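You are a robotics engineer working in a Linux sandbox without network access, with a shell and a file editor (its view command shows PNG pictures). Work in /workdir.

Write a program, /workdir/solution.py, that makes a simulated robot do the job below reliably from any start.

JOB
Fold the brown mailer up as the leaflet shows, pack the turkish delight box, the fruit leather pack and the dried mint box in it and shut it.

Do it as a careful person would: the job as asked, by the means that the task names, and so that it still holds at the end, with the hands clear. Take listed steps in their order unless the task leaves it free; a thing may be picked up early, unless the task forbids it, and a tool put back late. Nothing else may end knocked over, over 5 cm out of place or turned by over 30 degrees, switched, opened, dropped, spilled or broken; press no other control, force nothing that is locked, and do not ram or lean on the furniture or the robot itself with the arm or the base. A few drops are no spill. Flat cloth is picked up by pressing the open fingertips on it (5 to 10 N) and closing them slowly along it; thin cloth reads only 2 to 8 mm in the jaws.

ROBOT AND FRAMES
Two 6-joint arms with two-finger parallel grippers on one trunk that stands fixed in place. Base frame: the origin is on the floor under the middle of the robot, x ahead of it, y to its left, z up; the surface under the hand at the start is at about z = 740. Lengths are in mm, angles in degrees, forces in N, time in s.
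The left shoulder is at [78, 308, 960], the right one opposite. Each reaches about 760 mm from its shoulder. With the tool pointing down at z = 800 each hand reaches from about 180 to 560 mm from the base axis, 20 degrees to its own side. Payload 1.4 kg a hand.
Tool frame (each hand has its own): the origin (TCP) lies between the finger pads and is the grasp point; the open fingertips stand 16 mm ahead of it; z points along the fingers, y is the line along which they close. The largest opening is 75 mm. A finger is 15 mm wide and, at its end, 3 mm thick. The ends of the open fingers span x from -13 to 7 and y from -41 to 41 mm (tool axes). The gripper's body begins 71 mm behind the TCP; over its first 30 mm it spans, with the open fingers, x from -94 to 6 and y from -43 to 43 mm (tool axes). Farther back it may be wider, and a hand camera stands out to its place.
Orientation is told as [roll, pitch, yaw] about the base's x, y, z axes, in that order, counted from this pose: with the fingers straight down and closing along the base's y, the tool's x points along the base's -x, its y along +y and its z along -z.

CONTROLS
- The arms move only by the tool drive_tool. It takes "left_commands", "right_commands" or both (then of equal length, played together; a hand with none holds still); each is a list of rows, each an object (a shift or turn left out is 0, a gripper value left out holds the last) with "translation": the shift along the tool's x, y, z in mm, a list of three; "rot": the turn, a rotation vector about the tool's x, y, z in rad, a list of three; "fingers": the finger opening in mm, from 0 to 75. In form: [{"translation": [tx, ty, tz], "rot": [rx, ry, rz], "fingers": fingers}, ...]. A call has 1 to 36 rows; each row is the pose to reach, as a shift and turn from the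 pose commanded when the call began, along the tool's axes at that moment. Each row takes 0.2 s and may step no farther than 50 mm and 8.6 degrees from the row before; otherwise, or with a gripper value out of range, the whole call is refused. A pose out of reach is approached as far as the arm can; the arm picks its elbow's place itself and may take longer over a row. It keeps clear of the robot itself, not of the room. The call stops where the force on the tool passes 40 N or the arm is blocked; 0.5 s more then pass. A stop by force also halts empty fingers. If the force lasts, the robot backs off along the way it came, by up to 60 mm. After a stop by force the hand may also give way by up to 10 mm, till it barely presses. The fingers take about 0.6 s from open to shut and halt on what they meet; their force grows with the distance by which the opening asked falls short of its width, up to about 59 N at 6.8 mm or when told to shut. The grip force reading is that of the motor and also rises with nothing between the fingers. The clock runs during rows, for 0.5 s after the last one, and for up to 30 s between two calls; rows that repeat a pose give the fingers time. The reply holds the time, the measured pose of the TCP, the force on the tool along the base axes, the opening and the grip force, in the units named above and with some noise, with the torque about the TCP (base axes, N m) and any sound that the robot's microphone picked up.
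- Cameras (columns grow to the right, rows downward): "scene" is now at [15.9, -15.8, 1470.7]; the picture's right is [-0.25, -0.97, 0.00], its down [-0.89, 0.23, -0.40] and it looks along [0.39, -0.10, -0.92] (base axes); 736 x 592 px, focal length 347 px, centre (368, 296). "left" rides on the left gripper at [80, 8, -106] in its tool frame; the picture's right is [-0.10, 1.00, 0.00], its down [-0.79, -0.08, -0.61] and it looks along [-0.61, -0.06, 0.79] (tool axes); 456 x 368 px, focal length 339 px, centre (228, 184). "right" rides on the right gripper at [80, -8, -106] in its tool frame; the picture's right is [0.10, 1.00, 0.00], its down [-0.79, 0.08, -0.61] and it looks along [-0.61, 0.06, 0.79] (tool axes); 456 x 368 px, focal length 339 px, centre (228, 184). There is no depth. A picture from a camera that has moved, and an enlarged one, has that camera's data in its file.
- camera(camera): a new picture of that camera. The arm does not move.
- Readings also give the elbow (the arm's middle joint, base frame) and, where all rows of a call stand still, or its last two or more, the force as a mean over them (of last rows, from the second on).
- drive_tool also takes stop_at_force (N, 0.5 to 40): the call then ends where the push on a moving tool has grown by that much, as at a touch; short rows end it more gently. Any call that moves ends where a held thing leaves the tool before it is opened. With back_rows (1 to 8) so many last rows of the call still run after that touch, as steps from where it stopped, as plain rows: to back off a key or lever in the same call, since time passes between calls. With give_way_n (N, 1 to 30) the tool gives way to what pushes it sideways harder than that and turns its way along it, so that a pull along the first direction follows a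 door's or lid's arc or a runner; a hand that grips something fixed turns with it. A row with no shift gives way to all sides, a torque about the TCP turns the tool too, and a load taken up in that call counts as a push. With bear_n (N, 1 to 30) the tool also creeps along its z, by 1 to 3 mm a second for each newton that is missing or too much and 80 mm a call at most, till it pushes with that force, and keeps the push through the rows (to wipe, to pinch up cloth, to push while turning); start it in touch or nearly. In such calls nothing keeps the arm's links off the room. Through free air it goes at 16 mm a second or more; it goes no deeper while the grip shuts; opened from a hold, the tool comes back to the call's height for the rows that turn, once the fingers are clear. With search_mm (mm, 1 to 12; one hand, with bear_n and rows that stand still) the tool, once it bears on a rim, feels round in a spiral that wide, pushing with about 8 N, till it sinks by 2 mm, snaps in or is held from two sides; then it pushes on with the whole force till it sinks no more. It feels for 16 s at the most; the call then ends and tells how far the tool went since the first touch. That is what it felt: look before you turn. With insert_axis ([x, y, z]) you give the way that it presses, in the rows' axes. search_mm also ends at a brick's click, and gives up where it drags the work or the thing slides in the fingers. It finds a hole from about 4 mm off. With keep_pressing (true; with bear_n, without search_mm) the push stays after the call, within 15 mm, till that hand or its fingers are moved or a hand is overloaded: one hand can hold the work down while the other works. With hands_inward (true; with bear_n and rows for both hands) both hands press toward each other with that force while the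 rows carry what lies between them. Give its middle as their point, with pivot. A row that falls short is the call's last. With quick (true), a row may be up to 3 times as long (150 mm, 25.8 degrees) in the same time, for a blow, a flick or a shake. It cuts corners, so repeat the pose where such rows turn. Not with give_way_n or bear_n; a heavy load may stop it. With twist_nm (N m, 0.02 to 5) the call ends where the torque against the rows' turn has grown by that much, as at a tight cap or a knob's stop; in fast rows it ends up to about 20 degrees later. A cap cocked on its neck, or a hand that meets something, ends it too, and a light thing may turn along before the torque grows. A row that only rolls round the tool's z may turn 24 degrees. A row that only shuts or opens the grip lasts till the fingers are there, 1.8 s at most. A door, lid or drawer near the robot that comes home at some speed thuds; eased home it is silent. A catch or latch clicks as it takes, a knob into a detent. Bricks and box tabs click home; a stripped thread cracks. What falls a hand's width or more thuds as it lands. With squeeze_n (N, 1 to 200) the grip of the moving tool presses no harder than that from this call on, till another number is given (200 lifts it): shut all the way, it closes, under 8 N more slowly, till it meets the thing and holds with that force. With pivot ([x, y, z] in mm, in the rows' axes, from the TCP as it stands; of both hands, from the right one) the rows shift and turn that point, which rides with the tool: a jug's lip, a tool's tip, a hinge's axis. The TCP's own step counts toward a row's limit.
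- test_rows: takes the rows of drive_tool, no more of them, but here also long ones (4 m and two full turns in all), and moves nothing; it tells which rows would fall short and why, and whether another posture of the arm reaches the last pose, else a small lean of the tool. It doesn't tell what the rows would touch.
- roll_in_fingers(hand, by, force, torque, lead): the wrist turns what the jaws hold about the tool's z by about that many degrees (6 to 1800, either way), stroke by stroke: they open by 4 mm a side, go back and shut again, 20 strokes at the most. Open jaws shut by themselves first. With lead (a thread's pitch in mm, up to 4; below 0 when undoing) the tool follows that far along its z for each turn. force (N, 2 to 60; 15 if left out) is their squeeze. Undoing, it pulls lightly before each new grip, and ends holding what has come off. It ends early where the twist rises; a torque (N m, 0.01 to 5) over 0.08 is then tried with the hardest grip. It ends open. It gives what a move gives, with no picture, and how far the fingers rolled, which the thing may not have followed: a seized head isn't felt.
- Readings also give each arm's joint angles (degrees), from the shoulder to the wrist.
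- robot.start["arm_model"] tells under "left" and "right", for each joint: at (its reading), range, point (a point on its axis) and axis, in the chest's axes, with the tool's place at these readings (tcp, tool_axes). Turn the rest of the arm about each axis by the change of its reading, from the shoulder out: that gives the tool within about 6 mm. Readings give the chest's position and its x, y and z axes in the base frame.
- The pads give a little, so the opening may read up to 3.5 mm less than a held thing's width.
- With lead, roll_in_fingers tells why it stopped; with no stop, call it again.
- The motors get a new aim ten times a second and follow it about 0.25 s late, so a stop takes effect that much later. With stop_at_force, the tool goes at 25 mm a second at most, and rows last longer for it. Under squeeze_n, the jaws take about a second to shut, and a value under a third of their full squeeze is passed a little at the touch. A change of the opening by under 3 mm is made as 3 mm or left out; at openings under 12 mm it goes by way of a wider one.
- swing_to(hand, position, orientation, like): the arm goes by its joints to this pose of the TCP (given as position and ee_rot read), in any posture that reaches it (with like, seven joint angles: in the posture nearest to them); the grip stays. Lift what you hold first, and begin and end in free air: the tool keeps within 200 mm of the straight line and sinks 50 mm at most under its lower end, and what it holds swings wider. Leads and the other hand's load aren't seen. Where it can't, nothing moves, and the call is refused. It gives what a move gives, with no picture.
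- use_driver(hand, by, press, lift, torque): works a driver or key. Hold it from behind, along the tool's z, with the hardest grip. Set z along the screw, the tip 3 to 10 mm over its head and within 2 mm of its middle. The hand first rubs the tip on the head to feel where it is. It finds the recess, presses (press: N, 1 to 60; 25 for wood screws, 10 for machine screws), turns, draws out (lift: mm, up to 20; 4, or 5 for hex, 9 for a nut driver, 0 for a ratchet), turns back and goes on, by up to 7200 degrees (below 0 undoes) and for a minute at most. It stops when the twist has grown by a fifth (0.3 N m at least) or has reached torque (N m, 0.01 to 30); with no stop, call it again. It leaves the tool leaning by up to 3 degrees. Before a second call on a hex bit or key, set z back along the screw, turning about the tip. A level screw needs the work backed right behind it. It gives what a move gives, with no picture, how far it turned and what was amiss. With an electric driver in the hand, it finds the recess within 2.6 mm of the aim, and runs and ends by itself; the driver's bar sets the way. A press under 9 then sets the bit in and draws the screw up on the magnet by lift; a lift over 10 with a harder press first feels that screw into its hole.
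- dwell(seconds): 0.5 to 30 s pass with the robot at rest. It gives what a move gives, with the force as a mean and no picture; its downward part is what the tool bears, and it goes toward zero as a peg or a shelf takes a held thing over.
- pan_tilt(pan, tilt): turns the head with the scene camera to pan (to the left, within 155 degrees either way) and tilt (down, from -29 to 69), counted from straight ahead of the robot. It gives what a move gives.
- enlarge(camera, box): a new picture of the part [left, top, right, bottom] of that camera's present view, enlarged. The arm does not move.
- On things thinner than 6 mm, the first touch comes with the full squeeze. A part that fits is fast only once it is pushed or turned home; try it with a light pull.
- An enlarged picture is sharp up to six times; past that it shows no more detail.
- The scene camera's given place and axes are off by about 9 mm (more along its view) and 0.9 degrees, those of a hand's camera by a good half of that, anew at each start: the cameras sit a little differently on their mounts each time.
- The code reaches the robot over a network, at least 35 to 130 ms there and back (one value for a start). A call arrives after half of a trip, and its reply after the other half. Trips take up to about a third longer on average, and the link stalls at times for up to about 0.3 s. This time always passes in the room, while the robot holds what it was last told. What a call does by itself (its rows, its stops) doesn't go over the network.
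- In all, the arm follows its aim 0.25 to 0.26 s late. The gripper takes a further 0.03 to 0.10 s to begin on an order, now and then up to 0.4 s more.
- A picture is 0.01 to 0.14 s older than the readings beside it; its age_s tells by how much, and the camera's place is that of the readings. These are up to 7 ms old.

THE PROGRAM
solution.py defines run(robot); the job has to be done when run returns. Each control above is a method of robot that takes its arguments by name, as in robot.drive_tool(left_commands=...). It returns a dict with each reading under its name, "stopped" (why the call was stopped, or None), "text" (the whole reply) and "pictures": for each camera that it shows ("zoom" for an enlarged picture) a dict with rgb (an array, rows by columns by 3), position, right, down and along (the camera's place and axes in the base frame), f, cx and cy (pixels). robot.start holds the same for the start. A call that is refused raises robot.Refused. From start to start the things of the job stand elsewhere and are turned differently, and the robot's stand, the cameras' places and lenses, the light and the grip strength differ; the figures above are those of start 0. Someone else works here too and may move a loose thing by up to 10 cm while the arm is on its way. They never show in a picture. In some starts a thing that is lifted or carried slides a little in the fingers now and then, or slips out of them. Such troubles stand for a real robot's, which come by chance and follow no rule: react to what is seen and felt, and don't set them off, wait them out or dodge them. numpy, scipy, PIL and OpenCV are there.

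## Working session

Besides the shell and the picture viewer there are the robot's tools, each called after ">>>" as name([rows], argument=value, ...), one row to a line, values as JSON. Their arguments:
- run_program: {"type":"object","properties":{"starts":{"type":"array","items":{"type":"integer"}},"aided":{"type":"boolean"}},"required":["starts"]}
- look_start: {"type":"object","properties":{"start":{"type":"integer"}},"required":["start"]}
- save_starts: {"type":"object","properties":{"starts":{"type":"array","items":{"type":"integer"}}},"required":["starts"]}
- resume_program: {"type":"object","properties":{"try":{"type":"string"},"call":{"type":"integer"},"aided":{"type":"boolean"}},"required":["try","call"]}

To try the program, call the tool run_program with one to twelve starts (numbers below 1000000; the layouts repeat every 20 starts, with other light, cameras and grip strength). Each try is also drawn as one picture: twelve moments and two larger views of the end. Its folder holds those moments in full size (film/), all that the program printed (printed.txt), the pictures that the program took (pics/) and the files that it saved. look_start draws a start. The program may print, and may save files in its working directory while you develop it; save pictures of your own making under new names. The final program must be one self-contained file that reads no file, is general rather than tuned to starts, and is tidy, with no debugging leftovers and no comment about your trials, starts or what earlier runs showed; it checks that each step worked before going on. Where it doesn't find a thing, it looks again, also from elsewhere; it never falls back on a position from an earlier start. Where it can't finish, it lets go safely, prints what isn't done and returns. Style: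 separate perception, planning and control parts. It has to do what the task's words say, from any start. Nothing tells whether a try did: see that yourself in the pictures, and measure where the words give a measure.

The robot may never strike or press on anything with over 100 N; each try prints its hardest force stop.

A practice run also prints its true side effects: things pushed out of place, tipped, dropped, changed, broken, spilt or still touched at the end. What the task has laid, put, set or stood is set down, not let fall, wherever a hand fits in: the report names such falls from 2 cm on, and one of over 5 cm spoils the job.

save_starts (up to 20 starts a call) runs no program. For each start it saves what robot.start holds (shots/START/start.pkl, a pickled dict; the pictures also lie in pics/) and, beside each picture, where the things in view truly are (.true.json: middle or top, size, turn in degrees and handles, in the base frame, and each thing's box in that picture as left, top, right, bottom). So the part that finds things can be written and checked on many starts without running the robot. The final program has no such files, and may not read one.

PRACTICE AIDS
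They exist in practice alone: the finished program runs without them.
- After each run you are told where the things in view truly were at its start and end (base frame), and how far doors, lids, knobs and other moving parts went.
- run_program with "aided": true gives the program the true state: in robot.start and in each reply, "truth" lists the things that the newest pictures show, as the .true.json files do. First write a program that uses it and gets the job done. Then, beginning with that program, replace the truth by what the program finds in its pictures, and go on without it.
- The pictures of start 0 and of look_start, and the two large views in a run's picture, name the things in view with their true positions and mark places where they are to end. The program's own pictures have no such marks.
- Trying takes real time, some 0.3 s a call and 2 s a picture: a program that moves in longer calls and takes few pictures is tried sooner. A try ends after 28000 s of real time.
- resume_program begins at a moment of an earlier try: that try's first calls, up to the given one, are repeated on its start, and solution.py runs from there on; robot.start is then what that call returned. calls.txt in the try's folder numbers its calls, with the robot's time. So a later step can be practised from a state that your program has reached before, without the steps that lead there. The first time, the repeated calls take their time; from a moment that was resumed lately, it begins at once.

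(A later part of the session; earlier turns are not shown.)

```bash
cd /workdir; cat src/f_job.py
```

```text
# =================================================================== the job

Step = namedtuple('Step', 'name action arguments panels', defaults=((), ()))


class Job:
    """The steps of the job. Each can start from whatever a failed try of it has left."""

    def __init__(self, robot):
        self.arms = Arms(robot)
        self.eyes = Eyes(robot, self.arms)
        self.box = self.table = self.places = self.anchor = None
        self.items, self.packed, self.clicks_when_locked = {}, [], {}

    def steps(self):
        return [Step('find the things', self.survey),
                Step('put the things aside', self.clear_table),
                Step('slide the blank within reach', self.slide_blank),
                Step('match the hands to the camera', self.calibrate),
                Step('fold the front wall', self.fold_front_wall, (), ['front wall']),
                *[Step('fold the %s %s' % (hand, ear), fold, [hand], ['front wall', hand + ' ' + ear])
                  for hand in HANDS for ear, fold in (('front ear', self.fold_front_ear), ('back ear', self.fold_back_ear))],
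                *[Step('%s the %s side' % (verb, hand), fold, [hand], [hand + ' outer wall', hand + ' inner wall', *more])
                  for hand, wall in (('right', ['back wall']), ('left', []))
                  for verb, fold, more in (('crease', self.crease_side, []), ('lock', self.lock_side, wall))],
                *[Step('pack the ' + item.name, self.pack, [item]) for item in ITEMS],
                *[Step('fold the %s wing' % hand, self.fold_wing, [hand], ['lid', hand + ' lid wing']) for hand in HANDS],
                Step('fold the tuck flap', self.fold_flap, ['right'], ['lid', 'tuck flap']),
                Step('shut the lid', self.shut_lid, ['right'], ['lid', 'tuck flap'])]

    def attempt(self, step):
        """Try a step up to four times, after a failure from how its panels are then seen to stand. Tell whether it got done."""
        for again in range(4):
            try:
                if again and step.panels:
                    self.look(*step.panels, span=120)
                step.action(*step.arguments)
                return True
            except Exception as failure:
                print('Could not %s: %s.' % (step.name, failure))
                self.clear_hands()
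        return False

    # ------------------------------------------------------------ basic moves

    def look(self, *panels, span=24, otherwise=()):
        """See where the mailer is, and how the named panels and a standing lid and its flap are bent."""
        spans = {'lid': 9, 'tuck flap': 12} if self.box.angle('back wall') > 70 else {}
        self.box = self.eyes.mailer(self.box, {**spans, **dict.fromkeys(panels, span)}, otherwise, loose=not self.anchor)
        return self.box

    def expect(self, name, low, high=180):
        if not low <= self.box.angle(name) <= high:
            raise Failure('the %s stands at %.0f degrees' % (name, self.box.angle(name)))

    def travel(self, hand, *ways, **options):
        """Through free air."""
        self.arms.move({hand: self.arms.swing(hand, *ways)}, rest=1, **options)
        self.arms.settle(hand)

    def approach(self, hand, ways):
        """Go through ways(mailer) to just short of the mailer, and follow it if it has been moved meanwhile."""
        for _ in range(3):
            before = self.box
            self.travel(hand, *ways(before), squeeze_n=200)
            if self.anchor or self.look().distance(before) < 8:
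                return
            self.withdraw(hand)
        raise Failure('the mailer does not keep its place')

    def withdraw(self, *hands):
        """Up and out to the side of the mailer, in front of its lid."""
        paths = {}
        for hand in hands:
            goal = self.arms.goal[hand]
            u, v, z = self.box.local(goal.tip)
            above = self.box.way((u, v, max(z, 125)), goal.rot)
            aside = self.box.way((SIDE[hand] * max(SIDE[hand] * u, 150), min(v, -20), max(z, 135)), goal.rot)
            paths[hand] = [above, aside] + self.arms.swing(hand, stand_by(self.box, hand), start=aside)
        self.arms.move(paths)

    def park(self, *hands):
        self.arms.move({hand: self.arms.swing(hand, parked(self.arms.linkage[hand])) for hand in hands})

    def release(self, hand, gap=26, off=None):
        tip, rot = self.arms.pose(hand)
        away = tip + (-55 * rot[:, 2] if off is None else off)
        self.arms.move({hand: [Way(tip, rot, 0), Way(tip, rot, gap), Way(tip, rot, gap), Way(away, rot, gap)]}, step=15, squeeze_n=200)

    def let_go(self, hand):
        """Open the hand where it is, and take it up and out of the mailer."""
        tip, rot = self.arms.pose(hand)
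        gap, back = min(75, self.arms.width(hand) + 22), tip - 30 * rot[:, 2] + 30 * UP
        if tip[2] < TABLE + 260:
            self.arms.move({hand: [Way(tip, rot, gap)]}, rest=2, squeeze_n=200)
            self.arms.move({hand: [Way(back, rot, gap), Way(vec(*back[:2], max(back[2], TABLE + 125)), rot, gap)]}, step=15)
            if self.box and self.box.angle('back wall') > 22 and abs(self.box.local(back)[0]) < 200:
                self.withdraw(hand)

    def clear_hands(self):
        """Take both hands away, the one that holds the mailer last."""
        hands, self.anchor = sorted(HANDS, key=lambda hand: hand == self.anchor), None
        for hand in hands:
            for _ in range(3):
                try:
                    self.let_go(hand)
                    self.park(hand)
                    break
                except Failure as failure:
                    print('The %s hand is held up: %s.' % (hand, failure))

    def pinches(self, hand):
        return .8 < self.arms.width(hand) < 5

    def check_pinch(self, hand):
        if not self.pinches(hand):
            raise Failure('the %s hand has missed the card' % hand)

    def pinch(self, grasp, bend=None, down=3, gap=34, from_edge=False):
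        """Take a standing panel between the fingers, along the tool or square to the panel's edge."""
        hand = grasp.hand

        def astride(box, distance):
            way = grasp.way(box.bent(bend or {}), gap)
            return way._replace(tip=grasp.way(box).tip + distance * (grasp.outward(box) if from_edge else -way.rot[:, 2]))
        for _ in range(2):
            self.approach(hand, lambda box: [astride(box, 75), astride(box, 45)])
            held = self.box.bent(bend or {})
            self.arms.move({hand: [astride(self.box, 0), grasp.way(held), grasp.way(held, down=down)]}, step=15, rest=1)
            if self.pinches(hand):
                self.box = held
                return
            self.release(hand, gap, astride(self.box, 60).tip - astride(self.box, 0).tip)
            self.withdraw(hand)
            self.look(PANELS[grasp.panel].parent, grasp.panel, span=60)
        raise Failure('the %s hand has missed the %s' % (hand, grasp.panel))

    def carry(self, grasp, bend, down, count=6):
        """Bend a held panel about its crease, pressing that on the table."""
        goal = self.box.bent(bend)
        self.arms.move({grasp.hand: [grasp.way(state, down=down) for state in self.box.towards(goal, count)]}, step=20)
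        self.box = goal

    def steady(self, down=8, against=np.zeros(3)):
        """The way of the hand that holds the mailer, while it bears a push."""
        return self.arms.goal[self.anchor]._replace(force=-down * UP - against)

    def hold(self, hand, place):
        """Hold the mailer down by its front wall, at about this place."""
        grasp = grasp_for(hand, 'anchor')
        if self.anchor != hand:
            self.unhold()
            self.pinch(grasp, down=8, from_edge=True)
            self.anchor = hand
            self.look()
        for _ in range(3):
            if self.box.distance(place) > 16:
                self.drag(grasp, place)
                self.look()

    def drag(self, grasp, place):
        """Bring the mailer to a place by its front wall, which is raised a little meanwhile."""
        route = drag_route(self.table, self.box, self.box.put(place.pose))
        self.arms.move({grasp.hand: [grasp.way(state.put(state.pose, 8), down=-1) for state in route]
                        + [grasp.way(route[-1], down=8)]}, step=15, rest=1)
        self.check_pinch(grasp.hand)
        self.box = route[-1]

    def unhold(self):
        hand, self.anchor = self.anchor, None
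        if hand:
            self.release(hand, off=60 * UP)
            self.withdraw(hand)
            self.look('front wall', span=9)

    def pin(self, hand, place, lean, down):
        """Hold the mailer down with the shut fingers on its base."""
        self.approach(hand, lambda box: [pin_way(box, hand, place, lean, height) for height in (130, 20)])
        self.arms.move({hand: [pin_way(self.box, hand, place, lean, 0, force) for force in (0, down)]}, step=10)
        self.anchor = hand

    def unpin(self):
        hand, self.anchor = self.anchor, None
        way = self.arms.goal[hand]._replace(force=0 * UP)
        self.arms.move({hand: [way, way._replace(tip=way.tip - 130 * way.rot[:, 2])]}, step=25)
        self.withdraw(hand)

    def tow(self, place):
        """Slide the mailer to a place with both hands, as they hold it."""
        for _ in range(3):
            if self.box.distance(place) > 14:
                route = self.box.towards(self.box.put(place.pose), 4)
                self.arms.move({hand: [self.box.ride(self.arms.goal[hand], state) for state in route] for hand in HANDS}, step=10, rest=2)
                self.box = route[-1]
                self.look()

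    def scoop_in_air(self, grasp, bend, height):
        """With the mailer lifted by its front wall, pinch a panel that lay flat; then set the mailer down again."""
        hand, rest, lifted = grasp.hand, self.steady(), self.box.put(self.box.pose, height)
        near, enter, close, grasp = scoop_ways(grasp, lifted, lifted.bent(bend), 22, 64, 14)
        self.arms.move({self.anchor: [rest._replace(tip=rest.tip + 58 * UP, force=UP)]}, step=20)
        try:
            self.travel(hand, *near, squeeze_n=200)
            self.arms.move({hand: enter}, step=7)
            self.arms.move({hand: close}, step=8, rest=2)
            self.check_pinch(hand)
            self.box = self.box.bent(bend)
            self.arms.move({self.anchor: [rest], hand: [grasp.way(self.box, down=3)]}, step=20)
        except Failure:
            self.release(hand)
            self.arms.move({self.anchor: [rest]}, step=15)
            raise
        return grasp

    # ------------------------------------------------------------ the things

    def others(self, item):
        return [block(other, self.items[other.name]) for other in ITEMS if other.name in self.items and other is not item]

    def take(self, hand, item, leans):
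        """Grip an item that lies on the table. Gives the item's pose and the hand's lean."""
        for again in range(6):
            if again:
                self.park(*HANDS)
                self.items[item.name] = self.eyes.item(item)
            for _ in range(4):
                plan = item_grasp(self.arms.linkage[hand], self.table, self.items[item.name], leans)
                if plan is None:
                    self.pull_nearer(hand, item)
                    break
                pose, lean = plan
                self.travel(hand, item_way(pose, lean, 60))
                seen = find_item(self.eyes.from_hand(hand), item)
                if seen is None and again < 2:
                    break
                seen = pose if seen is None else vec(*seen[:2], pose[2] + wrapped(seen[2] - pose[2], 180))
                self.items[item.name] = seen
                if np.abs(seen - pose).max() < 12:
                    if self.grip(hand, item, seen, lean):
                        return seen, lean
                    break
        raise Failure('the %s cannot be taken' % item.name)

    def grip(self, hand, item, pose, lean):
        width = item.size[1]
        gap = np.clip(width + 2 * (finger_room(item, pose, self.others(item)) - 9), width + 12, 75)
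        self.arms.move({hand: [item_way(pose, lean, 40, gap), item_way(pose, lean, 1, gap), item_way(pose, lean, 1, gap, 4)]}, step=12, rest=1)
        height = self.arms.pose(hand)[0][2] - TABLE + 4
        self.arms.move({hand: [item_way(pose, lean, height, gap), item_way(pose, lean, height, 0)]}, rest=5, squeeze_n=12)
        if -6 < self.arms.width(hand) - width < 4:
            return True
        self.arms.move({hand: [item_way(pose, lean, height, 75), item_way(pose, lean, 80, 75)]}, step=20)
        return False

    def pull_nearer(self, hand, item):
        """Draw an item that the jaws cannot get at to a handier place, with a fingertip on it."""
        linkage, top = self.arms.linkage[hand], vec(*self.items[item.name][:2], TABLE + item.size[2])
        pull = unit((vec(380, -150 * SIDE[hand], 0) - top) * (1, 1, 0))
        self.travel(hand, pressing(linkage, top + 50 * UP))
        self.arms.move({hand: [pressing(linkage, top), pressing(linkage, top, 4)]}, step=10, rest=1)
        self.arms.move({hand: [pressing(linkage, top + d * pull, 4, 1.5 * pull) for d in (40, 80, 120)]
                        + [pressing(linkage, top + 120 * pull + 70 * UP)]}, step=15)

    def check_held(self, hand, item):
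        if self.arms.width(hand) < item.size[1] - 10:
            raise Failure('the %s has slipped out of the fingers' % item.name)

    def set_down(self, hand, item, way):
        """Lower a held item until it bears on what is below it, and let go."""
        self.arms.move({hand: [way._replace(tip=way.tip + 15 * UP)]}, step=15)
        self.check_held(hand, item)
        self.arms.move({hand: [way, way._replace(force=-3 * UP)]}, step=6, rest=1)
        gap = self.arms.width(hand) + 9
        way = way._replace(tip=vec(*way.tip[:2], self.arms.pose(hand)[0][2]), grip=gap)
        self.arms.move({hand: [way]}, rest=2)
        self.arms.move({hand: [way._replace(tip=way.tip - 40 * way.rot[:, 2])]}, step=15)

    @contextmanager
    def holding(self, hand, item, leans):
        """Lift an item, and give the hand's lean. If what follows fails while it is still in the fingers, put it back."""
        pose, lean = self.take(hand, item, leans)
        try:
            self.arms.move({hand: [item_way(pose, lean, 55, 0)]}, step=20)
            yield lean
        except Failure:
            if self.arms.goal[hand].grip == 0 and self.arms.width(hand) > item.size[1] - 10:
                tip, rot = self.arms.pose(hand)
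                self.travel(hand, Way(vec(*tip[:2], TABLE + 100), rot, 0), item_way(pose, lean, 100, 0))
                self.set_down(hand, item, item_way(pose, lean, 4, 0))
            raise

    def survey(self):
        self.park(*HANDS)
        self.box = self.eyes.level_head(self.eyes.blank())
        self.items = {item.name: self.eyes.item(item) for item in ITEMS}
        view = self.eyes.head
< truncated lines 299-421 >
...UP)]}, step=6, rest=1)
        _, enter, rise = lift_ways(grasp, self.box.put(self.box.pose, np.clip(self.arms.pose(hand)[0][2] - low.tip[2] + 2.5, 0, 6)))
        self.arms.move({hand: enter}, step=6, rest=1)
        pinned(rise, step=8)
        self.box = self.box.bent({'front wall': 80})
        shut = grasp.way(self.box)._replace(force=rise[-1].force)
        pinned([shut] * 3 + [shut._replace(grip=13)] * 4 + [shut, grasp.way(self.box, down=5)], step=8, rest=2)
        self.check_pinch(hand)
        self.unpin()

    def overfold(self, grasp):
        """Bend the upright front wall on to about 147 degrees. For the last of that it pivots in a light grip."""
        hand = grasp.hand

        def height():
            return self.arms.pose(hand)[0][2] - TABLE - CARD / 2
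        radius = height()
        self.carry(grasp, {'front wall': 128}, 10)
        way = self.arms.goal[hand]
        self.arms.move({hand: [way]}, rest=3, squeeze_n=12)
        for angle, down in zip(np.linspace(131, 176, 16), np.linspace(10, 25, 16)):
            self.arms.move({hand: [grasp.way(self.box.bent({'front wall': angle}), down=down)._replace(rot=way.rot)]}, step=8)
            if height() < radius * sin(147):
                break
        self.arms.wait(6)
        self.arms.move({hand: [way]}, step=8)
        self.carry(grasp, {'front wall': 92}, 2, count=4)

    def fold_front_wall(self):
        """Stand the front wall up, and fold it far enough past square that it springs back to upright."""
        hand = 'right' if self.places.front.origin[1] < 0 else 'left'
        grasp = grasp_for(hand, 'front wall')
        if self.box.angle('front wall') < 13:
            self.slide_blank(30)
            self.lever_front_wall(hand)
            if not any(self.lever_front_wall(hand) for _ in range(3)):
                raise Failure('the front wall slips off the finger')
            self.withdraw(hand)
        if self.box.angle('front wall') < 50:
            self.lift_front_wall(grasp)
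        else:
            self.pinch(grasp, from_edge=True)
        self.carry(grasp, {'front wall': 90}, 6, count=1)
        self.drag(grasp, self.places.ears.put(self.places.ears.pose - (10, 0, 0)))
        self.overfold(grasp)
        self.release(hand, 30)
        self.withdraw(hand)
        self.box = self.box.bent({'front wall': 86, 'left front ear': -10, 'right front ear': -10})
        self.look('front wall', 'left front ear', 'right front ear')
        self.expect('front wall', 78, 100)

    def fold_front_ear(self, hand):
        grasp = grasp_for(hand, 'front ear')
        self.hold(OTHER[hand], self.places.ears)
        self.pinch(grasp, {grasp.panel: max(24, self.box.angle(grasp.panel))}, gap=54)
        self.carry(grasp, {grasp.panel: 139}, 1, count=10)
        self.arms.wait(6)
        self.carry(grasp, {grasp.panel: 85}, 1, count=4)
        self.release(hand)
        self.withdraw(hand)
        self.look(grasp.panel)
        self.expect(grasp.panel, 68, 102)

    def fold_back_ear(self, hand):
        grasp = grasp_for(hand, 'back ear')
        self.hold(OTHER[hand], self.places.ears)
        grasp = self.scoop_in_air(grasp, {grasp.panel: max(55, self.box.angle(grasp.panel))}, 34)
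        self.carry(grasp, {grasp.panel: 122}, 4)
        self.arms.wait(6)
        self.carry(grasp, {grasp.panel: 72}, 2, count=4)
        self.release(hand)
        self.withdraw(hand)
        self.look(grasp.panel)
        self.expect(grasp.panel, 58, 102)

    def crease_side(self, hand):
        """Bend the outer and the inner wall so that they stay half up."""
        grasp, outer, inner = grasp_for(hand, 'side'), hand + ' outer wall', hand + ' inner wall'
        self.hold(OTHER[hand], self.places.sides if self.box.angle('back wall') > 70 else self.places.ears)
        if self.box.angle(outer) < 22:
            self.box = side_bent(self.box, hand, 0, np.clip(self.box.angle(inner) / 2, 0, 15))
            grasp = self.scoop_in_air(grasp, side_bent(self.box, hand, 5, 44).angles, 50)
        else:
            self.pinch(grasp, down=0, from_edge=True)

        def lead(*stages):
            stages = np.concatenate([np.linspace(a, b, 7)[1:] for a, b in zip(stages, stages[1:])])
            self.arms.move({hand: [grasp.way(side_bent(self.box, hand, a, b))._replace(force=push * inward(self.box, hand, a)) for a, b, push in stages],
                            self.anchor: [self.steady(8, push * inward(self.box, hand, a)) for a, _, push in stages]}, step=20)
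        lead((self.box.angle(outer), self.box.angle(inner), .8), (90, 8, 2.4))
        self.arms.wait(5)
        lead((90, 8, 2.4), (45, 72, 0))
        self.arms.wait(3)
        lead((45, 72, 0), (48, 42, 0))
        self.release(hand)
        self.withdraw(hand)
        self.box = side_bent(self.box, hand, 49, 34)
        self.look(outer, inner, span=30)
        self.expect(outer, 28)
        self.expect(inner, 18)

    def raise_back_wall(self, hand):
        """Stand the back wall up by its ear, and keep hold of that. The other hand pins the base meanwhile."""
        other, ear = OTHER[hand], hand + ' back ear'
        self.unhold()
        self.pin(other, (25, 0), (12, 12), 6)
        if self.box.angle('back wall') < 22:
            grasp, rest = grasp_for(hand, 'low back wall'), self.box.angle(ear)
            self.pinch(grasp)
            self.carry(grasp, {ear: 90}, 3, count=1)
            self.carry(grasp, {'back wall': 48}, 4, count=4)
            self.tow(self.places.sides)
            self.carry(grasp, {'back wall': 68}, 4, count=2)
            self.arms.wait(5)
            self.carry(grasp, {'back wall': 35, ear: rest}, 2, count=4)
            self.release(hand, 30)
        grasp = grasp_for(hand, 'high back wall')
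        self.pinch(grasp, {ear: max(80, self.box.angle(ear))})
        self.carry(grasp, {ear: 90}, 3, count=1)
        self.carry(grasp, {'back wall': 66}, 3, count=3)
        self.tow(self.places.sides)
        self.unpin()
        self.anchor = hand
        self.carry(grasp, {'back wall': 86}, 6, count=3)

    def press_home(self, hand, squeezed, clicks):
        """Press a rolled side down ever harder with the palm. The fingers, barely touching, keep its tabs over their slots."""
        linkage, rot, grip = self.arms.linkage[hand], squeezed.rot, squeezed.grip + 1
        for opening in (grip + 6, grip):
            self.arms.move({hand: [squeezed._replace(grip=opening)]}, step=15, rest=6)
        if self.arms.reading[hand + '_gripper_force'] > 30:
            return
        self.arms.move({hand: [Way(squeezed.tip - 7 * UP, rot, grip, -8 * UP, PALM)]}, step=5, rest=2)
        for press, seconds in ((20, .5), (28, 2), (33, 6), (35, 10), (37, 10), (40, 10)):
            self.arms.move({hand: [palm_way(linkage, self.arms.pose(hand)[0], rot, grip, press)]}, step=10, rest=2, may_stop=True)
            self.arms.wait(seconds)
            if self.arms.clicks >= clicks:
                break
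        self.arms.move({hand: [palm_way(linkage, *self.arms.pose(hand), grip, 0)]}, step=30, may_stop=True)

    def roll_side(self, hand, clicks):
        """Roll a creased side over the ears, and press it home until so many clicks have been heard in all."""
        near, rise, squeeze = roll_ways(self.box, hand)
        self.travel(hand, *near, squeeze_n=200)
        self.arms.move({hand: rise}, step=12)
        self.arms.move({hand: squeeze}, step=8, rest=8)
        squeezed = Way(*self.arms.pose(hand), self.arms.width(hand))
        for _ in range(4):
            if 6 < squeezed.grip < 13 and self.arms.clicks < clicks:
                self.press_home(hand, squeezed, clicks)
        self.release(hand, max(24, self.arms.width(hand) + 14), 55 * UP)
        self.arms.move({hand: [self.box.way((SIDE[hand] * 100, 0, 115), upright(self.box, hand, 15, 25))]})
        self.withdraw(hand)

    def lock_side(self, hand):
        """Roll a side until both its tabs have clicked home. The other hand holds the back wall up, or else the mailer down."""
        other, outer = OTHER[hand], hand + ' outer wall'
        first = self.box.angle(other + ' wall top') < 70
        locked = {**side_angles(hand, 90, 90, 90), hand + ' front ear': 90, hand + ' back ear': 90}
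        sprung = {**side_angles(hand, 52, 35, 65), **{hand + ear: self.box.angle(hand + ear) for ear in (' front ear', ' back ear')}}
        creased = side_angles(hand, 46, 5, 28)
        clicks = self.clicks_when_locked.setdefault(hand, self.arms.clicks + 2)
        rolled = self.box.angle(hand + ' wall top') > 20
        self.box = self.box.bent(sprung if rolled else creased)
        if self.arms.clicks < clicks:
            if first:
                self.raise_back_wall(other)
            else:
                self.hold(other, self.places.sides)
        for _ in range(5):
            if self.arms.clicks >= clicks:
                break
            self.look(outer, span=16, otherwise=[creased] * rolled + [locked] * (self.arms.clicks == clicks - 1))
            try:
                self.roll_side(hand, clicks)
            except Failure as failure:
                print('Could not roll the %s side: %s.' % (hand, failure))
                self.let_go(hand)
            self.box, rolled = self.box.bent(sprung), True
        if self.arms.clicks < clicks:
            raise Failure('the tabs of the %s side have not clicked home' % hand)
        if first and self.anchor:
            self.anchor = None
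            self.release(other, 24, 70 * UP)
            self.withdraw(other)
        self.box = self.box.bent({**locked, 'front wall': 89, 'back wall': 88 if first else 90, other + ' back ear': 75 if first else 90})
        self.look(outer, span=14, otherwise=[sprung])
        self.expect(outer, 78)
        self.box = self.box.bent({outer: 90})

    # ------------------------------------------------------------ the lid

    def fold_wing(self, hand):
        """Bend a wing by its tip, then squeeze it flat on the lid, so that it stays a little past square."""
        grasp = grasp_for(hand, 'wing')
        wing = grasp.panel
        self.hold(OTHER[hand], self.places.lid)
        self.arms.move({self.anchor: [self.steady(12)]})
        self.look(wing, span=12)
        if self.box.angle(wing) < 55:
            self.pinch(grasp, down=0, gap=50)
            self.carry(grasp, {wing: 15, 'lid': 4}, 2, count=1)
            self.carry(grasp, {wing: 120}, 2, count=7)
            self.arms.wait(4)
            self.carry(grasp, {wing: 70, 'lid': 3}, 0, count=2)
            self.release(hand, 30)
            box = self.look(wing, span=12)
            self.arms.move({hand: [grasp.way(box.bent({wing: 35}), 40, back=65)]})
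        box = self.box
        self.travel(hand, wing_way(box, hand, 75, 42, 14, 200), wing_way(box, hand, 40, 42, 14), squeeze_n=200)
        sweep = [wing_way(box, hand, out, front, rear, push=push) for out, front, rear, push in ((12, 40, 8, 0), (-10, 38, 4, 2.5), (-28, 28, 2, 3))]
        for way in sweep:
            self.arms.move({hand: [way], self.anchor: [self.steady(12, way.force)]}, step=12)
        self.arms.move({hand: [wing_way(box, hand, -28, 3, -3)], self.anchor: [self.steady(12)]}, step=8, rest=3)
        self.arms.wait(3)
        self.arms.move({hand: [wing_way(box, hand, *place) for place in ((-26, 20, 4), (-10, 40, 10), (30, 40, 20), (80, 40, 20, 200))]}, step=15)
        self.withdraw(hand)
        self.box = box.bent({wing: 100})
        self.look(wing)
        self.expect(wing, 88)

    def fold_flap(self, hand):
        grasp = grasp_for(hand, 'flap')
        self.hold(OTHER[hand], self.places.lid)
        self.arms.move({self.anchor: [self.steady(12)]})
        box = self.look()
        way = grasp.way(box, 50)
        self.travel(hand, way._replace(tip=way.tip + 55 * grasp.outward(box) - 20 * way.rot[:, 2]), squeeze_n=200)
        self.arms.move({hand: [way, grasp.way(box)]}, step=15, rest=2)
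        self.check_pinch(hand)
        self.carry(grasp, {'tuck flap': 60, 'lid': -16}, 2, count=4)
        self.carry(grasp, {'tuck flap': 118, 'lid': -30}, 4, count=4)
        self.arms.wait(5)
        self.carry(grasp, {'tuck flap': 70, 'lid': -5}, 2, count=5)
        self.carry(grasp, {'tuck flap': 64, 'lid': 14}, 2, count=2)
        self.arms.wait(3)
        self.carry(grasp, {'lid': 2}, 1, count=1)
        self.release(hand, 30)
        self.withdraw(hand)
        self.look('tuck flap')
        self.expect('tuck flap', 45)

    def tuck_flap(self, hand):
        """Bend the flap under between the fingers, and lead it down behind the front wall."""
        lid, flap = self.box.angle('lid'), self.box.angle('tuck flap')
        self.approach(hand, lambda box: [corner_way(box, hand, lid, flap, 16, lift)._replace(force=0 * UP) for lift in (70, 35)])
        box, lids = self.box, lid + max(0, 22 - lid) * vec(.15, .3, .5, 1)
        self.arms.move({hand: [corner_way(box, hand, lid, flap, 16)]}, step=12)
        self.arms.move({hand: [corner_way(box, hand, *stage) for stage in ((lids[0], min(flap + 17, 92), 14), (lids[1], 92, 12), (lids[1], 92, 2))]}, step=8)
        self.arms.move({hand: [corner_way(box, hand, *stage, squeezed=True) for stage in ((lids[2], 104), (lids[3], 116))]}, step=8)
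        if self.arms.width(hand) > self.arms.goal[hand].grip + 6:
            raise Failure('the tuck flap has not bent under')
        for angle in (34, 46, 54, 60, 66):
            if angle > lid:
                self.arms.move({hand: [corner_way(box, hand, angle, 116, squeezed=True)]}, step=8)
        self.arms.move({hand: [lid_way(box, hand, 67, 26, 56, 4), lid_way(box, hand, 70, 5, 66, 4)]}, step=8)

    def shut_lid(self, hand):
        """Tuck the flap in and press the lid home."""
        self.unhold()
        if self.look().distance(self.places.lid) > 30 and self.box.angle('lid') < 30:
            self.hold(OTHER[hand], self.places.lid)
            self.unhold()
        if self.box.angle('lid') < 64:
            self.tuck_flap(hand)
        else:
            self.approach(hand, lambda box: [lid_way(box, hand, box.angle('lid'), 0, 66, lift=lift) for lift in (70, 25)])
        box = self.box
        self.arms.move({hand: [lid_way(box, hand, angle, 0, 66, press) for angle, press in ((80, 6), (90, 8), (90, 14))]}, step=6, rest=2)
        self.arms.wait(4)
        self.arms.move({hand: [lid_way(box, hand, 90, 0, 66, press, lift) for press, lift in ((3, 0), (0, 10), (0, 25), (0, 80))]}, step=6)
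        self.box = box.bent({'lid': 90, 'tuck flap': 90})
        self.withdraw(hand)
        self.arms.wait(5)
        self.look(otherwise=[{'lid': angle, 'tuck flap': 62} for angle in (12, 28, 44, 60, 72)])
        self.expect('lid', 81)


def run(robot):
    job = Job(robot)
    steps = job.steps()
    for number, step in enumerate(steps):
        if not job.attempt(step):
            print('Not done: %s.' % '; '.join(step.name for step in steps[number:]))
            return
    job.park(*HANDS)
    print('The mailer is folded, packed and shut.')
```

```bash
cd /workdir; sed -n 294,425p src/f_job.py
```

```text
    def survey(self):
        self.park(*HANDS)
        self.box = self.eyes.level_head(self.eyes.blank())
        self.items = {item.name: self.eyes.item(item) for item in ITEMS}
        view = self.eyes.head
        self.table = Table(view, footprint(self.box) + [view.at_height(view.project(corners), TABLE) for corners in self.others(None)])
        self.places = work_places(self.table)

    def clear_table(self):
        """Move the items that lie where the blank will be folded."""
        busy, moved = busy_area(self.table, self.box, self.places), []
        for _ in range(2 * len(ITEMS) + 1):
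            self.items = {item.name: self.eyes.item(item) for item in ITEMS}
            in_the_way = [item for item in ITEMS if sample(busy, cells(block(item, self.items[item.name]))).min() < (0 if item.name in moved else 15) + 1]
            if not in_the_way:
                return
            item, places = next_aside(self.arms.linkage, self.table, busy, self.items, in_the_way)
            hand = hand_for(self.items[item.name])
            with self.holding(hand, item, places) as lean:
                self.travel(hand, item_way(places[lean], lean, 55, 0))
                self.set_down(hand, item, item_way(places[lean], lean, 4, 0))
            self.arms.move({hand: [item_way(places[lean], lean, 90, None)]})
            self.park(hand)
            moved.append(item.name)
        raise Failure('some things are still in the way')

    def pack(self, item):
        """Lay an item into the box, on top of those before it."""
        hand, floor = hand_for(self.items[item.name]), CARD + sum(other.size[2] for other in self.packed)

        def is_inside():
            pose = find_item(self.eyes.close_up(self.box.at(0, 10, 90), 250), item, TABLE + floor)
            return pose is not None and (np.abs(self.box.local((*pose[:2], TABLE))[:2]) < (75, 50)).all()

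        def way(u, v, z, grip=0):
            rot = item_way((0, 0, self.box.yaw + 90 - 90 * SIDE[hand]), lean).rot
            return self.box.way((u * SIDE[hand], v, z), turn(self.box.axes[:, 0], 12) @ rot, grip)
        self.unhold()
        if self.look().distance(self.places.lid) > 45:
            self.hold('right', self.places.lid)
            self.unhold()
        if not is_inside():
            with self.holding(hand, item, PACKING_LEANS) as lean:
                x, y, yaw = self.items[item.name]
                self.travel(hand, item_way((min(x, 560), -SIDE[hand] * max(abs(y), 260), yaw), lean, 70, 0), way(240, -20, 100))
                self.look()
                self.check_held(hand, item)
                self.travel(hand, way(130, -20, 100), way(0, -12, 100))
                self.set_down(hand, item, way(0, 6, floor + 9))
            self.arms.move({hand: [way(0, -15, 115, None), way(240, -20, 120, 75)]}, step=25)
            if not is_inside():
                raise Failure('the %s is not seen in the box' % item.name)
        self.packed.append(item)
        del self.items[item.name]

    # ------------------------------------------------------------ the blank

    def slide_blank(self, tolerance=22):
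        goal, linkage = self.places.front, self.arms.linkage
        for _ in range(6):
            self.box = self.box.put(self.eyes.blank().pose)
            if self.box.distance(goal) < tolerance:
                return
            spots, route = drag_plan(linkage, self.table, self.box, goal)

            def ways(box, height, down=0.):
                return {hand: pressing(linkage[hand], box.at(*spot) + height * UP, down) for hand, spot in spots.items()}
            self.arms.move({hand: self.arms.swing(hand, way) for hand, way in ways(self.box, 50).items()})
            if self.box.distance(self.look()) < 20:
                self.arms.move({hand: [way, way._replace(force=-8 * UP)] for hand, way in ways(self.box, 0).items()}, step=12, rest=1)
                self.arms.move({hand: [pressing(linkage[hand], b.at(*spot), 8, 3 * unit(b.at(*spot) - a.at(*spot)))
                                       for a, b in zip([self.box] + route, route)] for hand, spot in spots.items()}, step=12, rest=2)
                self.arms.catch_up(*spots)
                self.arms.move({hand: [pressing(linkage[hand], self.arms.pose(hand)[0] + height * UP) for height in (0, 70)] for hand in spots}, step=15)
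            self.park(*spots)
        raise Failure('the blank does not follow the fingers')

    def calibrate(self):
        """Learn the arms' errors from how their cameras see the flat blank."""
        self.slide_blank(40)
        self.box = self.eyes.level_head(self.box)
        for hand in HANDS:
            self.eyes.sightings[hand].clear()
            for way in sighting_ways(self.arms.linkage[hand], self.table, self.box):
                self.travel(hand, way)
                self.arms.recalibrate(hand, self.eyes.sight_blank(hand, self.box))
            self.park(hand)
            if len(self.eyes.sightings[hand]) < 5:
                raise Failure('the %s camera does not see the blank well' % hand)
        if self.box.distance(self.look()) > 3:
            raise Failure('the blank was moved meanwhile')

    def lever_front_wall(self, hand):
        """Bend the front wall's edge off the table: one finger pins the base, the other presses on the edge, and the hand rocks.

        Tells whether the edge stayed on the finger to the end."""
        u, away = SIDE[hand] * 25, vec(0, 1, 0)
        self.approach(hand, lambda box: [lever_way(box, hand, (u, -128, z), 1, rock, 75) for z, rock in ((70, 0), (30, -6))])
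        box = self.box

        def outer_finger():
            tip, rot = self.arms.pose(hand)
            return min((box.local(tip + d * self.arms.width(hand) / 2 * rot[:, 1]) for d in (-1, 1)), key=lambda p: p[1])

        def pressed(rock, grip, both=False):
            return lever_way(box, hand, pivot, -1, rock, grip, 2.5 * away - 21 * UP, both)
        self.arms.move({hand: [lever_way(box, hand, (u, -128, 2), 1, -6, 75, force) for force in (0 * UP, -2 * UP)]}, step=6)
        self.arms.move({hand: [lever_way(box, hand, (u, -119, outer_finger()[2]), 1, -6, 75, 1.5 * away - 2 * UP)]}, step=6)
        edge = outer_finger()
        pivot = edge + 75 * away + CARD * UP
        self.arms.move({hand: [lever_way(box, hand, edge, 1, -2, 75, -4 * UP), pressed(-2, 75, True)]}, step=12)
        self.arms.move({hand: [pressed(-2, 50, True)]}, rest=1, squeeze_n=7)
        self.arms.move({hand: [pressed(0, 50), pressed(24, 50)]}, step=15, rest=4, may_stop=True)
        held = self.arms.width(hand) > 56
        self.arms.move({hand: [lever_way(box, hand, pivot + z * UP, -1, rock, 75) for z, rock in ((0, 24), (30, 24), (70, 0))]}, step=20, squeeze_n=200)
        self.box = box.bent({'front wall': .635 * box.angle('front wall') + 9})
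        return held

    def lift_front_wall(self, grasp):
        """Raise the front wall with a finger behind its edge, and pinch it. The other hand pins the base."""
        hand = grasp.hand

        def pinned(ways, **options):
            self.arms.move({hand: ways, self.anchor: [self.steady(21, way.force * (1, 1, 0)) for way in ways]}, **options)
        self.pin(OTHER[hand], (20, -15), (25, 0), 21)
        near, (low, _), _ = lift_ways(grasp, self.look())
        self.travel(hand, *near)
        self.arms.move({hand: [low, low._replace(force=-3 * UP)]}, step=6, rest=1)
        _, enter, rise = lift_ways(grasp, self.box.put(self.box.pose, np.clip(self.arms.pose(hand)[0][2] - low.tip[2] + 2.5, 0, 6)))
        self.arms.move({hand: enter}, step=6, rest=1)
        pinned(rise, step=8)
        self.box = self.box.bent({'front wall': 80})
```

```bash
cd /workdir; cat src/e_planning.py
```

```text
# ================================================================== planning

TRUNK = 150.                                            # the robot's own front
PARKED = vec(-15, -20, 95, 70, 90, 0)                   # joint angles that leave the head camera a free view
# Places of the mailer (x, y, yaw) that the arms can serve, the handiest first:
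FRONT_POSES = (362, -80, -90), (362, 80, -90), (390, -100, -90), (425, -120, -90), (362, 150, -90)
EAR_POSES = (355, 0, -90), (372, 0, -90), (335, 0, -90), (372, -70, -90), (340, 90, -90), (320, -40, -92)
SIDE_POSES = (364, 0, -90), (376, 0, -90)
LID_POSE = 385, 0, -90
LEANS = range(-28, 25, 4)                               # of a hand that takes an item; the positive ones lower its body
PACKING_LEANS = range(-28, 9, 4)
Places = namedtuple('Places', 'front ears sides lid')


class Grasp(namedtuple('Grasp', 'hand panel point slant flip')):
    """A pinch on a panel: the point, the slant from square to the crease, and the side that the hand's camera is on."""

    def way(self, box, grip=0, down=0., back=0.):
        along = turn(UP, self.slant) @ -PANELS[self.panel].out
        rot = box.place(self.panel)[0] @ tool_axes(along, self.flip * cross(UP, along))
        return Way(box.on(self.panel, (*self.point, 0)) - back * rot[:, 2], rot, grip, -down * UP)

    def outward(self, box):
        return box.place(self.panel)[0] @ PANELS[self.panel].out


def grasp_for(hand, purpose):
    panel, (u, v), slant, flip = {
        'front wall': ('front wall', (30, -107), 25, -1),
        'anchor': ('front wall', (46, -101), 47, -1),
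        'front ear': (hand + ' front ear', (122, -97), -84, 1),
        'back ear': (hand + ' back ear', (120, 85), -17, 1),
        'low back wall': (hand + ' back ear', (122, 92), 9, 1),
        'high back wall': (hand + ' back ear', (122, 92), 45, 1),
        'side': (hand + ' inner wall', (205, 0), -15, 1),
        'wing': (hand + ' lid wing', (118, 188), 45, 1),
        'flap': ('tuck flap', (30, 270), -38, 1)}[purpose]
    s = SIDE[hand]
    return Grasp(hand, panel, (s * u, v), s * slant, s * flip)


def parked(linkage):
    return Way(*linkage.forward(PARKED)[:2], 75)


def upright(box, hand, out=0., back=0.):
    """The tool closing along u, leaned toward its own side and toward the robot."""
    return box.tool(cos(back) * vec(-SIDE[hand] * sin(out), 0, -cos(out)) + vec(0, sin(back), 0), (0, -1, 0))


def stand_by(box, hand):
    return box.way((SIDE[hand] * 235, -20, 170), upright(box, hand, 35))


def hull(way):
    return way.tip + HULL @ way.rot.T


def lever_way(box, hand, place, finger, rock, grip, force=(0, 0, 0), both=False):
    """The open hand astride the front wall, rocked toward the lid, with its outer (1) or inner (-1) finger at a place."""
    rot = box.axes @ turn((-1, 0, 0), rock) @ tool_axes(-UP, (SIDE[hand], 0, 0))
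    point = vec(0, 37 * finger * np.sign(-rot[:, 1] @ box.axes[:, 1]), 0)
    return Way(box.at(*place) - rot @ point, rot, grip, box.axes @ vec(*force), point * (not both))


def pin_way(box, hand, place, lean, height=0., down=0.):
    """The shut fingers on the base."""
    rot = upright(box, hand, *lean)
    return Way(box.at(SIDE[hand] * place[0], place[1], CARD) - height * rot[:, 2], rot, 0, -down * UP)


def lift_ways(grasp, box):
    """To raise the front wall from a little off the table to 80 degrees with the outer finger: ways to come near, enter and rise.

    At first the finger pushes toward the crease, so that the edge does not slip on it."""
    rest, end = box.angle(grasp.panel), box.bent({grasp.panel: 80})
    normal, first = end.place(grasp.panel)[0][:, 2], min(14, 65 * sin(rest) - 4)

    def way(angle, depth, gap, off=0., radial=0., square=0.):
        bent = box.bent({grasp.panel: angle})
        finger = bent.on(grasp.panel, (grasp.point[0], -121.5, -CARD / 2)) - depth * grasp.outward(end) - off * normal
        return Way(finger + gap / 2 * normal, grasp.way(end).rot, gap, square * bent.place(grasp.panel)[0][:, 2] - radial * grasp.outward(bent))
    return ([way(rest, first - 70, 52), way(rest, first - 25, 52, 9)], [way(rest, first, 52, 9), way(rest, first, 52)],
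            [way(a, np.interp(a, (20, 60), (first, 14.5)), np.interp(a, (30, 70), (52, 20)), 0, np.interp(a, (40, 75), (4, 1)), min(3.7, (a - rest) / 4))
             for a in np.linspace(rest, 80, 13)])


def scoop_ways(grasp, box, bent, depth, gap, clear):
    """To get one finger under an edge that stands off the table, and close on the panel while bending it up.

    Gives the ways to come near, to enter and to close, and the grasp that results."""
    end, out = grasp.way(bent, down=4), grasp.outward(bent)
    normal, along = bent.place(grasp.panel)[0][:, 2], end.rot[:, 2]
    under = box.on(grasp.panel, vec(*grasp.point, 0) + depth * PANELS[grasp.panel].out) - depth * out - (CARD / 2 + clear) * normal
    short = max(0, (TABLE + 3 - under[2]) / out[2])
    under, end = under + short * out, end._replace(tip=end.tip + short * out)
    touch = under + (clear + 4) * normal

    def way(finger, grip, force=(0, 0, 0)):
        return Way(finger + normal * grip / 2, end.rot, grip, force)
    return ([way(under - 45 * along + 25 * UP, gap), way(under - 28 * along, gap)],
            [way(under - 14 * along, gap), way(under, gap, 2 * along * (short > 0))],
            [way(touch, gap - 2 * clear - 8), way(touch + .1 * (end.tip - touch), 10), way(touch + .3 * (end.tip - touch), 0), end],
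            grasp._replace(point=tuple(vec(*grasp.point) + short * PANELS[grasp.panel].out[:2])))


def side_bent(box, hand, outer, inner):
    """The side when it is led by its inner wall: the middle one of its three creases gives little."""
    return box.bent(side_angles(hand, outer, 2 + .1 * inner, inner))


def inward(box, hand, angle):
    """The direction in which an outer wall rises at this angle."""
    return box.axes @ vec(-SIDE[hand] * sin(angle), 0, cos(angle))


def roll_ways(box, hand):
    """To stand a creased side up and roll its inner wall down: ways to come near, to raise it, and to squeeze it.

    The inner finger leads the inner wall from below; the outer finger takes the outer wall over once that stands."""
    s, names = SIDE[hand], [hand + part for part in (' outer wall', ' wall top', ' inner wall')]
    outer, top, inner = (box.angle(name) for name in names)

    def way(finger, lean, back, grip, force):
        rot = box.tool(-cos(back) * vec(s * cos(lean), 0, sin(lean)) + vec(0, sin(back), 0), (0, -1, 0))
        return Way(finger + grip / 2 * inward(box, hand, lean), rot, grip, force)

    def outer_finger(height, v, lean, back, grip, push, down):
        return way(box.at(s * (93.4 + CARD / 2), v, CARD / 2 + height), lean, back, grip, push * inward(box, hand, 90) - down * UP)

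    def inner_finger(rise, bend, lean, back, grip, push=0., out=0., above=0.):
        more = max(0, bend - top - inner)
        finger = box.bent(side_angles(hand, rise, top + .4 * more, inner + .6 * more)).on(names[2], (s * 209, 20, -CARD / 2 - 3))
        return way(finger + box.axes @ vec(s * out, 0, above) - grip * inward(box, hand, lean), lean, back, grip,
                   push * inward(box, hand, rise + top + inner + more))
    clear = 26 + max(0, 20 * cos(outer + top + inner))
    return ([inner_finger(outer, 0, 50, 34, 66, out=clear, above=above) for above in (60, 0)],
            [inner_finger(outer + 12, 0, 42, 32, 66, 1), inner_finger(76, top + inner + 4, 38, 32, 66, 2),
             inner_finger(90, top + inner + 12, 42, 34, 64, 3), inner_finger(90, 65, 52, 37, 60, 4.5), outer_finger(50, 20, 65, 40, 50, 1.5, 5.5)],
            [outer_finger(42, 24, 78, 44, 45, 2.3, 5), outer_finger(32, 28, 88, 50, 38, 3, 3.5),
             outer_finger(32, 32, 90, 50, 10, 2, 0), outer_finger(32, 32, 90, 50, 10, 1, 0)._replace(grip=0)])


def palm_way(linkage, tip, rot, grip, press):
    """The palm pressing down, and a little away from the shoulder, which is the way that the arm is stiffest."""
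    return Way(tip, rot, grip, press * (.27 * unit((tip - linkage.shoulder) * (1, 1, 0)) - UP), PALM)


def wing_way(box, hand, out, front, rear, along=178, push=0.):
    """The fingers so far outside a wing's crease, and so far before and behind the lid."""
    s, rot = SIDE[hand], box.place('lid')[0]
    return Way(box.on('lid', (s * (81.7 + out), along, (front - rear) / 2)), rot @ tool_axes((-s * cos(35), -sin(35), 0), (0, 1, 0)),
               front + rear, -s * push * rot[:, 0])


def corner_way(box, hand, lid, flap, wider=0., lift=0., squeezed=False):
    """The hand astride the corner of lid and flap, with the force that holds them at these angles. The rear finger may stand off."""
    s, reach, bent = SIDE[hand], 42, box.bent({'lid': lid, 'tuck flap': flap})
    lid_axes, flap_axes = bent.place('lid')[0], bent.place('tuck flap')[0]
    rear, front = bent.on('lid', (s * 5, 231.8 - reach, -CARD / 2)), bent.on('tuck flap', (s * 5, 231.8 + reach, -CARD / 2))
    across = unit(rear - front)
    if across[2] < -sin(10):
        across = cos(10) * box.axes[:, 1] - sin(10) * UP
    width = (rear - front) @ lid_axes[:, 2] / (across @ lid_axes[:, 2])
    down, out = cross(across, box.axes[:, 0]), s * box.axes[:, 0]
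    lid_torque = 6 * (lid - max(box.angle('lid'), sprung_back(lid)))
    if squeezed:
        force = lid_torque / 110 * lid_axes[:, 2] - 4.5 * lid_axes[:, 1]
    else:
        press = 5 * (flap - max(box.angle('tuck flap'), sprung_back(flap))) / reach
        force = press * flap_axes[:, 2] - (press * (reach + 110 * cos(flap)) - lid_torque) / (110 * sin(flap)) * flap_axes[:, 1]
    return Way(front + (width + wider) / 2 * across - lift * down, tool_axes(cos(25) * down - sin(25) * out, out), width + wider, force)


def lid_way(box, hand, lid, back, grip, press=0., lift=0.):
    """The rear finger on the lid, with the tool leaned toward the robot."""
    s, bent = SIDE[hand], box.bent({'lid': lid})
    rot = turn(box.axes[:, 0], back) @ box.tool((-s * sin(25), 0, -cos(25)), (s, 0, 0))
    across = rot[:, 1] * np.sign(rot[:, 1] @ box.axes[:, 1])
    return Way(bent.on('lid', (s * 5, 190, -CARD / 2)) - grip / 2 * across + lift * UP, rot, grip, press * bent.place('lid')[0][:, 2])


def footprint(box):
    return [box.on(name, panel.outline) for name, panel in PANELS.items()]


def room_for(table, box):
    """How far the flat blank stays from what stands on the table."""
    return table.free(box.at(0, 0, 0) + RIM_POINT @ box.axes.T)


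def work_places(table):
    """Where the mailer is to lie while its front wall, its ears, its sides and its lid are folded.

    It is flat for the first two, and has to leave room for the items beside it."""
    def best(poses, front, flat):
        def merit(box):
            support = table.inside([box.at(u, front, 0) for u in (-70, 70)])
            beside = table.inside(box.at(-300, 160, 0))
            return min(0, support - 15) + flat * (min(0, room_for(table, box) - 12) + min(0, beside - 40) / 2)
        return max((Mailer(*pose) for pose in poses), key=merit)
    return Places(best(FRONT_POSES, -130, True), best(EAR_POSES, -57, True), best(SIDE_POSES, -57, False), Mailer(*LID_POSE))


def busy_area(table, blank, places):
    """For each cell of the table, how far it lies from where the blank and the hands that fold it will be."""
    swept = drag_route(table, blank, places.front) + drag_route(table, places.front, places.ears)
    beside = [[box.at(u, v, 0) for u in (-side, side) for v in (-150, far)]
              for box, side, far in ((places.ears, 270, 120), (places.sides, 270, 85), (places.lid, 215, 110))]
    return distance_to(covered([outline for box in swept for outline in footprint(box)] + beside))


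def reachable(linkage, table, way, margin=6):
    points = hull(way)
    return linkage.margin(way.tip, way.rot) > margin and points[:, 0].min() > TRUNK + 36 and table.free(points) > 5


def without(poses, item):
    return {name: pose for name, pose in poses.items() if name != item.name}


def hand_for(pose):
    return 'left' if pose[1] > -100 else 'right'


def item_way(pose, lean, height=0., grip=75, down=0.):
    """The hand across an item, with its camera toward the item's yaw."""
    along = vec(cos(pose[2]), sin(pose[2]), 0)
    return Way(vec(*pose[:2], TABLE + height), tool_axes(sin(lean) * along - cos(lean) * UP, along), grip, -down * UP)


def item_grasp(linkage, table, pose, leans):
    """The pose and the least of these leans with which an item can be taken, or None."""
    options = [(vec(*pose[:2], pose[2] + flip), lean) for flip in (0, 180) for lean in leans]
    options = [(abs(lean) - .2 * min(30, linkage.margin(*item_way(turned, lean)[:2])), turned, lean) for turned, lean in options
               if all(reachable(linkage, table, item_way(turned, lean, height)) for height in (0, 70))]
    return min(options, key=lambda option: option[0])[1:] if options else None


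def finger_room(item, pose, others):
    """The free gap beside an item where the fingers come down."""
    side = vec(-sin(pose[2]), cos(pose[2]), 0)
    spots = vec(*pose[:2], 0) + np.array([d * side + a * cross(side, UP) for d in (-item.size[1] / 2, item.size[1] / 2) for a in (-22, 0, 22)])
    return min([100.] + [-inside(other[:4], spots).max() for other in others])


def resting_places(linkage, table, busy, others, item):
    """For each lean of the hand, a free place for an item out of the way of the folding, from which it is easy to take again.

    others gives the poses of the other items by name. Those that are packed before this one keep room for the fingers."""
    s, options, places = SIDE[linkage.hand], [], {}
    blocks = [block(other, others[other.name]) for other in ITEMS if other.name in others]
    earlier = [other for other in itertools.takewhile(lambda other: other is not item, ITEMS) if other.name in others]
    for x, y, yaw in itertools.product(range(240, 700, 15), range(150, 540, 15), range(-90, 270, 30)):
        pose = vec(x, -s * y, -s * yaw)
        corners = block(item, pose)
        clear, edge = sample(busy, cells(corners)).min(), min(table.inside(corners) - 10, table.free(corners))
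        if clear > 12 and edge > 5:
            options.append((min(clear, 55) + min(edge, 35) - .03 * np.hypot(x - 400, y - 380) - .02 * abs(yaw - 90), pose, corners))
    for spare, (_, pose, corners) in itertools.product((40, 18), sorted(options, key=lambda option: -option[0])):
        leans = [lean for lean in LEANS if lean not in places and all(reachable(linkage, table, item_way(pose, lean, height), 8) for height in (0, 70))]
        if (leans and not any(overlap(corners[:4], other[:4], spare / 3) for other in blocks) and finger_room(item, pose, blocks) > spare
                and all(finger_room(other, others[other.name], [corners]) > spare for other in earlier)
                and item_grasp(linkage, table, pose, PACKING_LEANS)):
            places.update(dict.fromkeys(leans, pose))
    return places


def next_aside(linkages, table, busy, items, in_the_way):
    """Which item to put aside next, and its places: the one with the fewest, else the nearest, else one that makes room by moving."""
    def places_for(item, poses):
        return resting_places(linkages[hand_for(items[item.name])], table, busy, without(poses, item), item)

    def rank(option):
        item, places = option
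        others = [block(other, items[other.name]) for other in ITEMS if other is not item]
        return 30 * len(places) + items[item.name][0] - 10 * min(25, finger_room(item, items[item.name], others))
    options, stuck = [(item, places_for(item, items)) for item in in_the_way], in_the_way[0]
    making_room = ((item, places_for(item, {**items, stuck.name: wanted})) for item in ITEMS if item is not stuck
                   for wanted in list(places_for(stuck, without(items, item)).values())[::4])
    for item, places in itertools.chain(sorted(options, key=rank), making_room):
        if places:
            return item, places
    raise Failure('there is no room to put the %s aside' % stuck.name)


def pressing(linkage, place, down=0., drag=np.zeros(3)):
    """The shut fingers on a place, with the camera out to the side: leaned toward their own shoulder, but away from the trunk."""
    out = unit((place - linkage.shoulder) * (1, 1, 0))
    away = np.interp(place[0], (TRUNK + 60, TRUNK + 130), (.4, 0))
    return Way(place, tool_axes(.15 * out - vec(away, 0, 1), 2 * SIDE[linkage.hand] * cross(out, UP) - out), 0, drag - down * UP)


def drag_route(table, box, goal):
    """The states through which the blank slides to its goal, straight or round a corner, keeping off what stands there."""
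    routes = [box.towards(goal, 8)] + [box.towards(via, 6) + via.towards(goal, 4) for via in (
        goal.put((x, *goal.pose[1:])) for x in (min(box.pose[0], goal.pose[0]), goal.pose[0] - 50))]
    return max(routes, key=lambda route: min(25, *[room_for(table, state) for state in route[1:]]))


def drag_plan(linkages, table, box, goal):
    """Where the hands press on the blank to slide it toward its goal, and the states that they lead it through.

    Both hands go as far along the route as they can. If they cannot, the nearer one shifts the blank without turning it."""
    def awkwardness(hand, place):
        way = pressing(linkages[hand], place)
        try:
            rot = linkages[hand].forward(linkages[hand].solve(way))[1]
        except Failure:
            return np.inf
        return np.linalg.norm(spin_of(rot.T @ way.rot)) + 1000 * (table.inside(place) < 25) + max(0, TRUNK + 70 - hull(way)[:, 0].min())

    def cost(hand, spot, states):
        return max(awkwardness(hand, state.at(*spot)) for state in states[::2] + states[-1:])
    spots = [(u, 0, CARD) for u in (-190, -125, -50, 50, 125, 190)] + [(u, v, CARD) for u in (-60, 60) for v in (90, 180)]
    route = drag_route(table, box, goal)
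    for share in (1, 2, 4):
        states = [box] + route[:len(route) // share]
        costs = {(hand, spot): cost(hand, spot, states) for hand in HANDS for spot in spots}
        pairs = [(costs['left', a] + costs['right', b] + .05 * np.linalg.norm(vec(*a) + b - (0, 100, 0)), {'left': a, 'right': b})
                 for a in spots for b in spots if min((state.at(*a) - state.at(*b))[1] for state in states) > 225]
        if pairs and min(pair[0] for pair in pairs) < 60:
            return min(pairs, key=lambda pair: pair[0])[1], states[1:]
    hand, route = 'right' if box.origin[1] < 0 else 'left', box.towards(box.put((*goal.pose[:2], box.yaw)), 8)[:4]
    return {hand: min(spots, key=lambda spot: cost(hand, spot, [box] + route) + .1 * np.hypot(spot[0], spot[1] - 60))}, route


def sighting_ways(linkage, table, box, count=9):
    """Poses from which a hand's camera sees the flat blank, as unlike in their joint angles as can be."""
    s, options = SIDE[linkage.hand], []
    for tilt, heading, roll in itertools.product((5, 25, 45, 62), range(0, 360, 30), range(0, 360, 30)):
        rot = tool_axes((sin(tilt) * cos(heading), sin(tilt) * sin(heading), -cos(tilt)), (cos(roll), sin(roll), 0))
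        sight = rot @ vec(-.61, .06 * s, .79)
        for distance in (270, 330, 390) if sight[2] < -.7 else ():
            way = Way(box.at(s * 20, 40, 0) - distance * sight - rot @ vec(80, -8 * s, -122), rot, 75)
            points = hull(way)
            if points[:, 2].min() > TABLE + 60 and points[:, 0].min() > TRUNK + 45 and table.free(points) > 40 and reachable(linkage, table, way, 10):
                options.append((linkage.inverse(way.tip, rot) * (2, 2, 1.5, 1, 1, .5), way))
                break
    if not options:
        raise Failure('the %s hand finds no place to look at the mailer from' % linkage.hand)
    chosen = [min(options, key=lambda option: np.linalg.norm(option[0] - np.mean([o[0] for o in options], 0)))]
    while len(chosen) < count:
        chosen.append(max(options, key=lambda option: min(np.linalg.norm(option[0] - c[0]) for c in chosen)))
    tour = [chosen.pop(0)]
    while chosen:
        tour.append(chosen.pop(int(np.argmin([np.linalg.norm(c[0] - tour[-1][0]) for c in chosen]))))
    return [way for _, way in tour]
```

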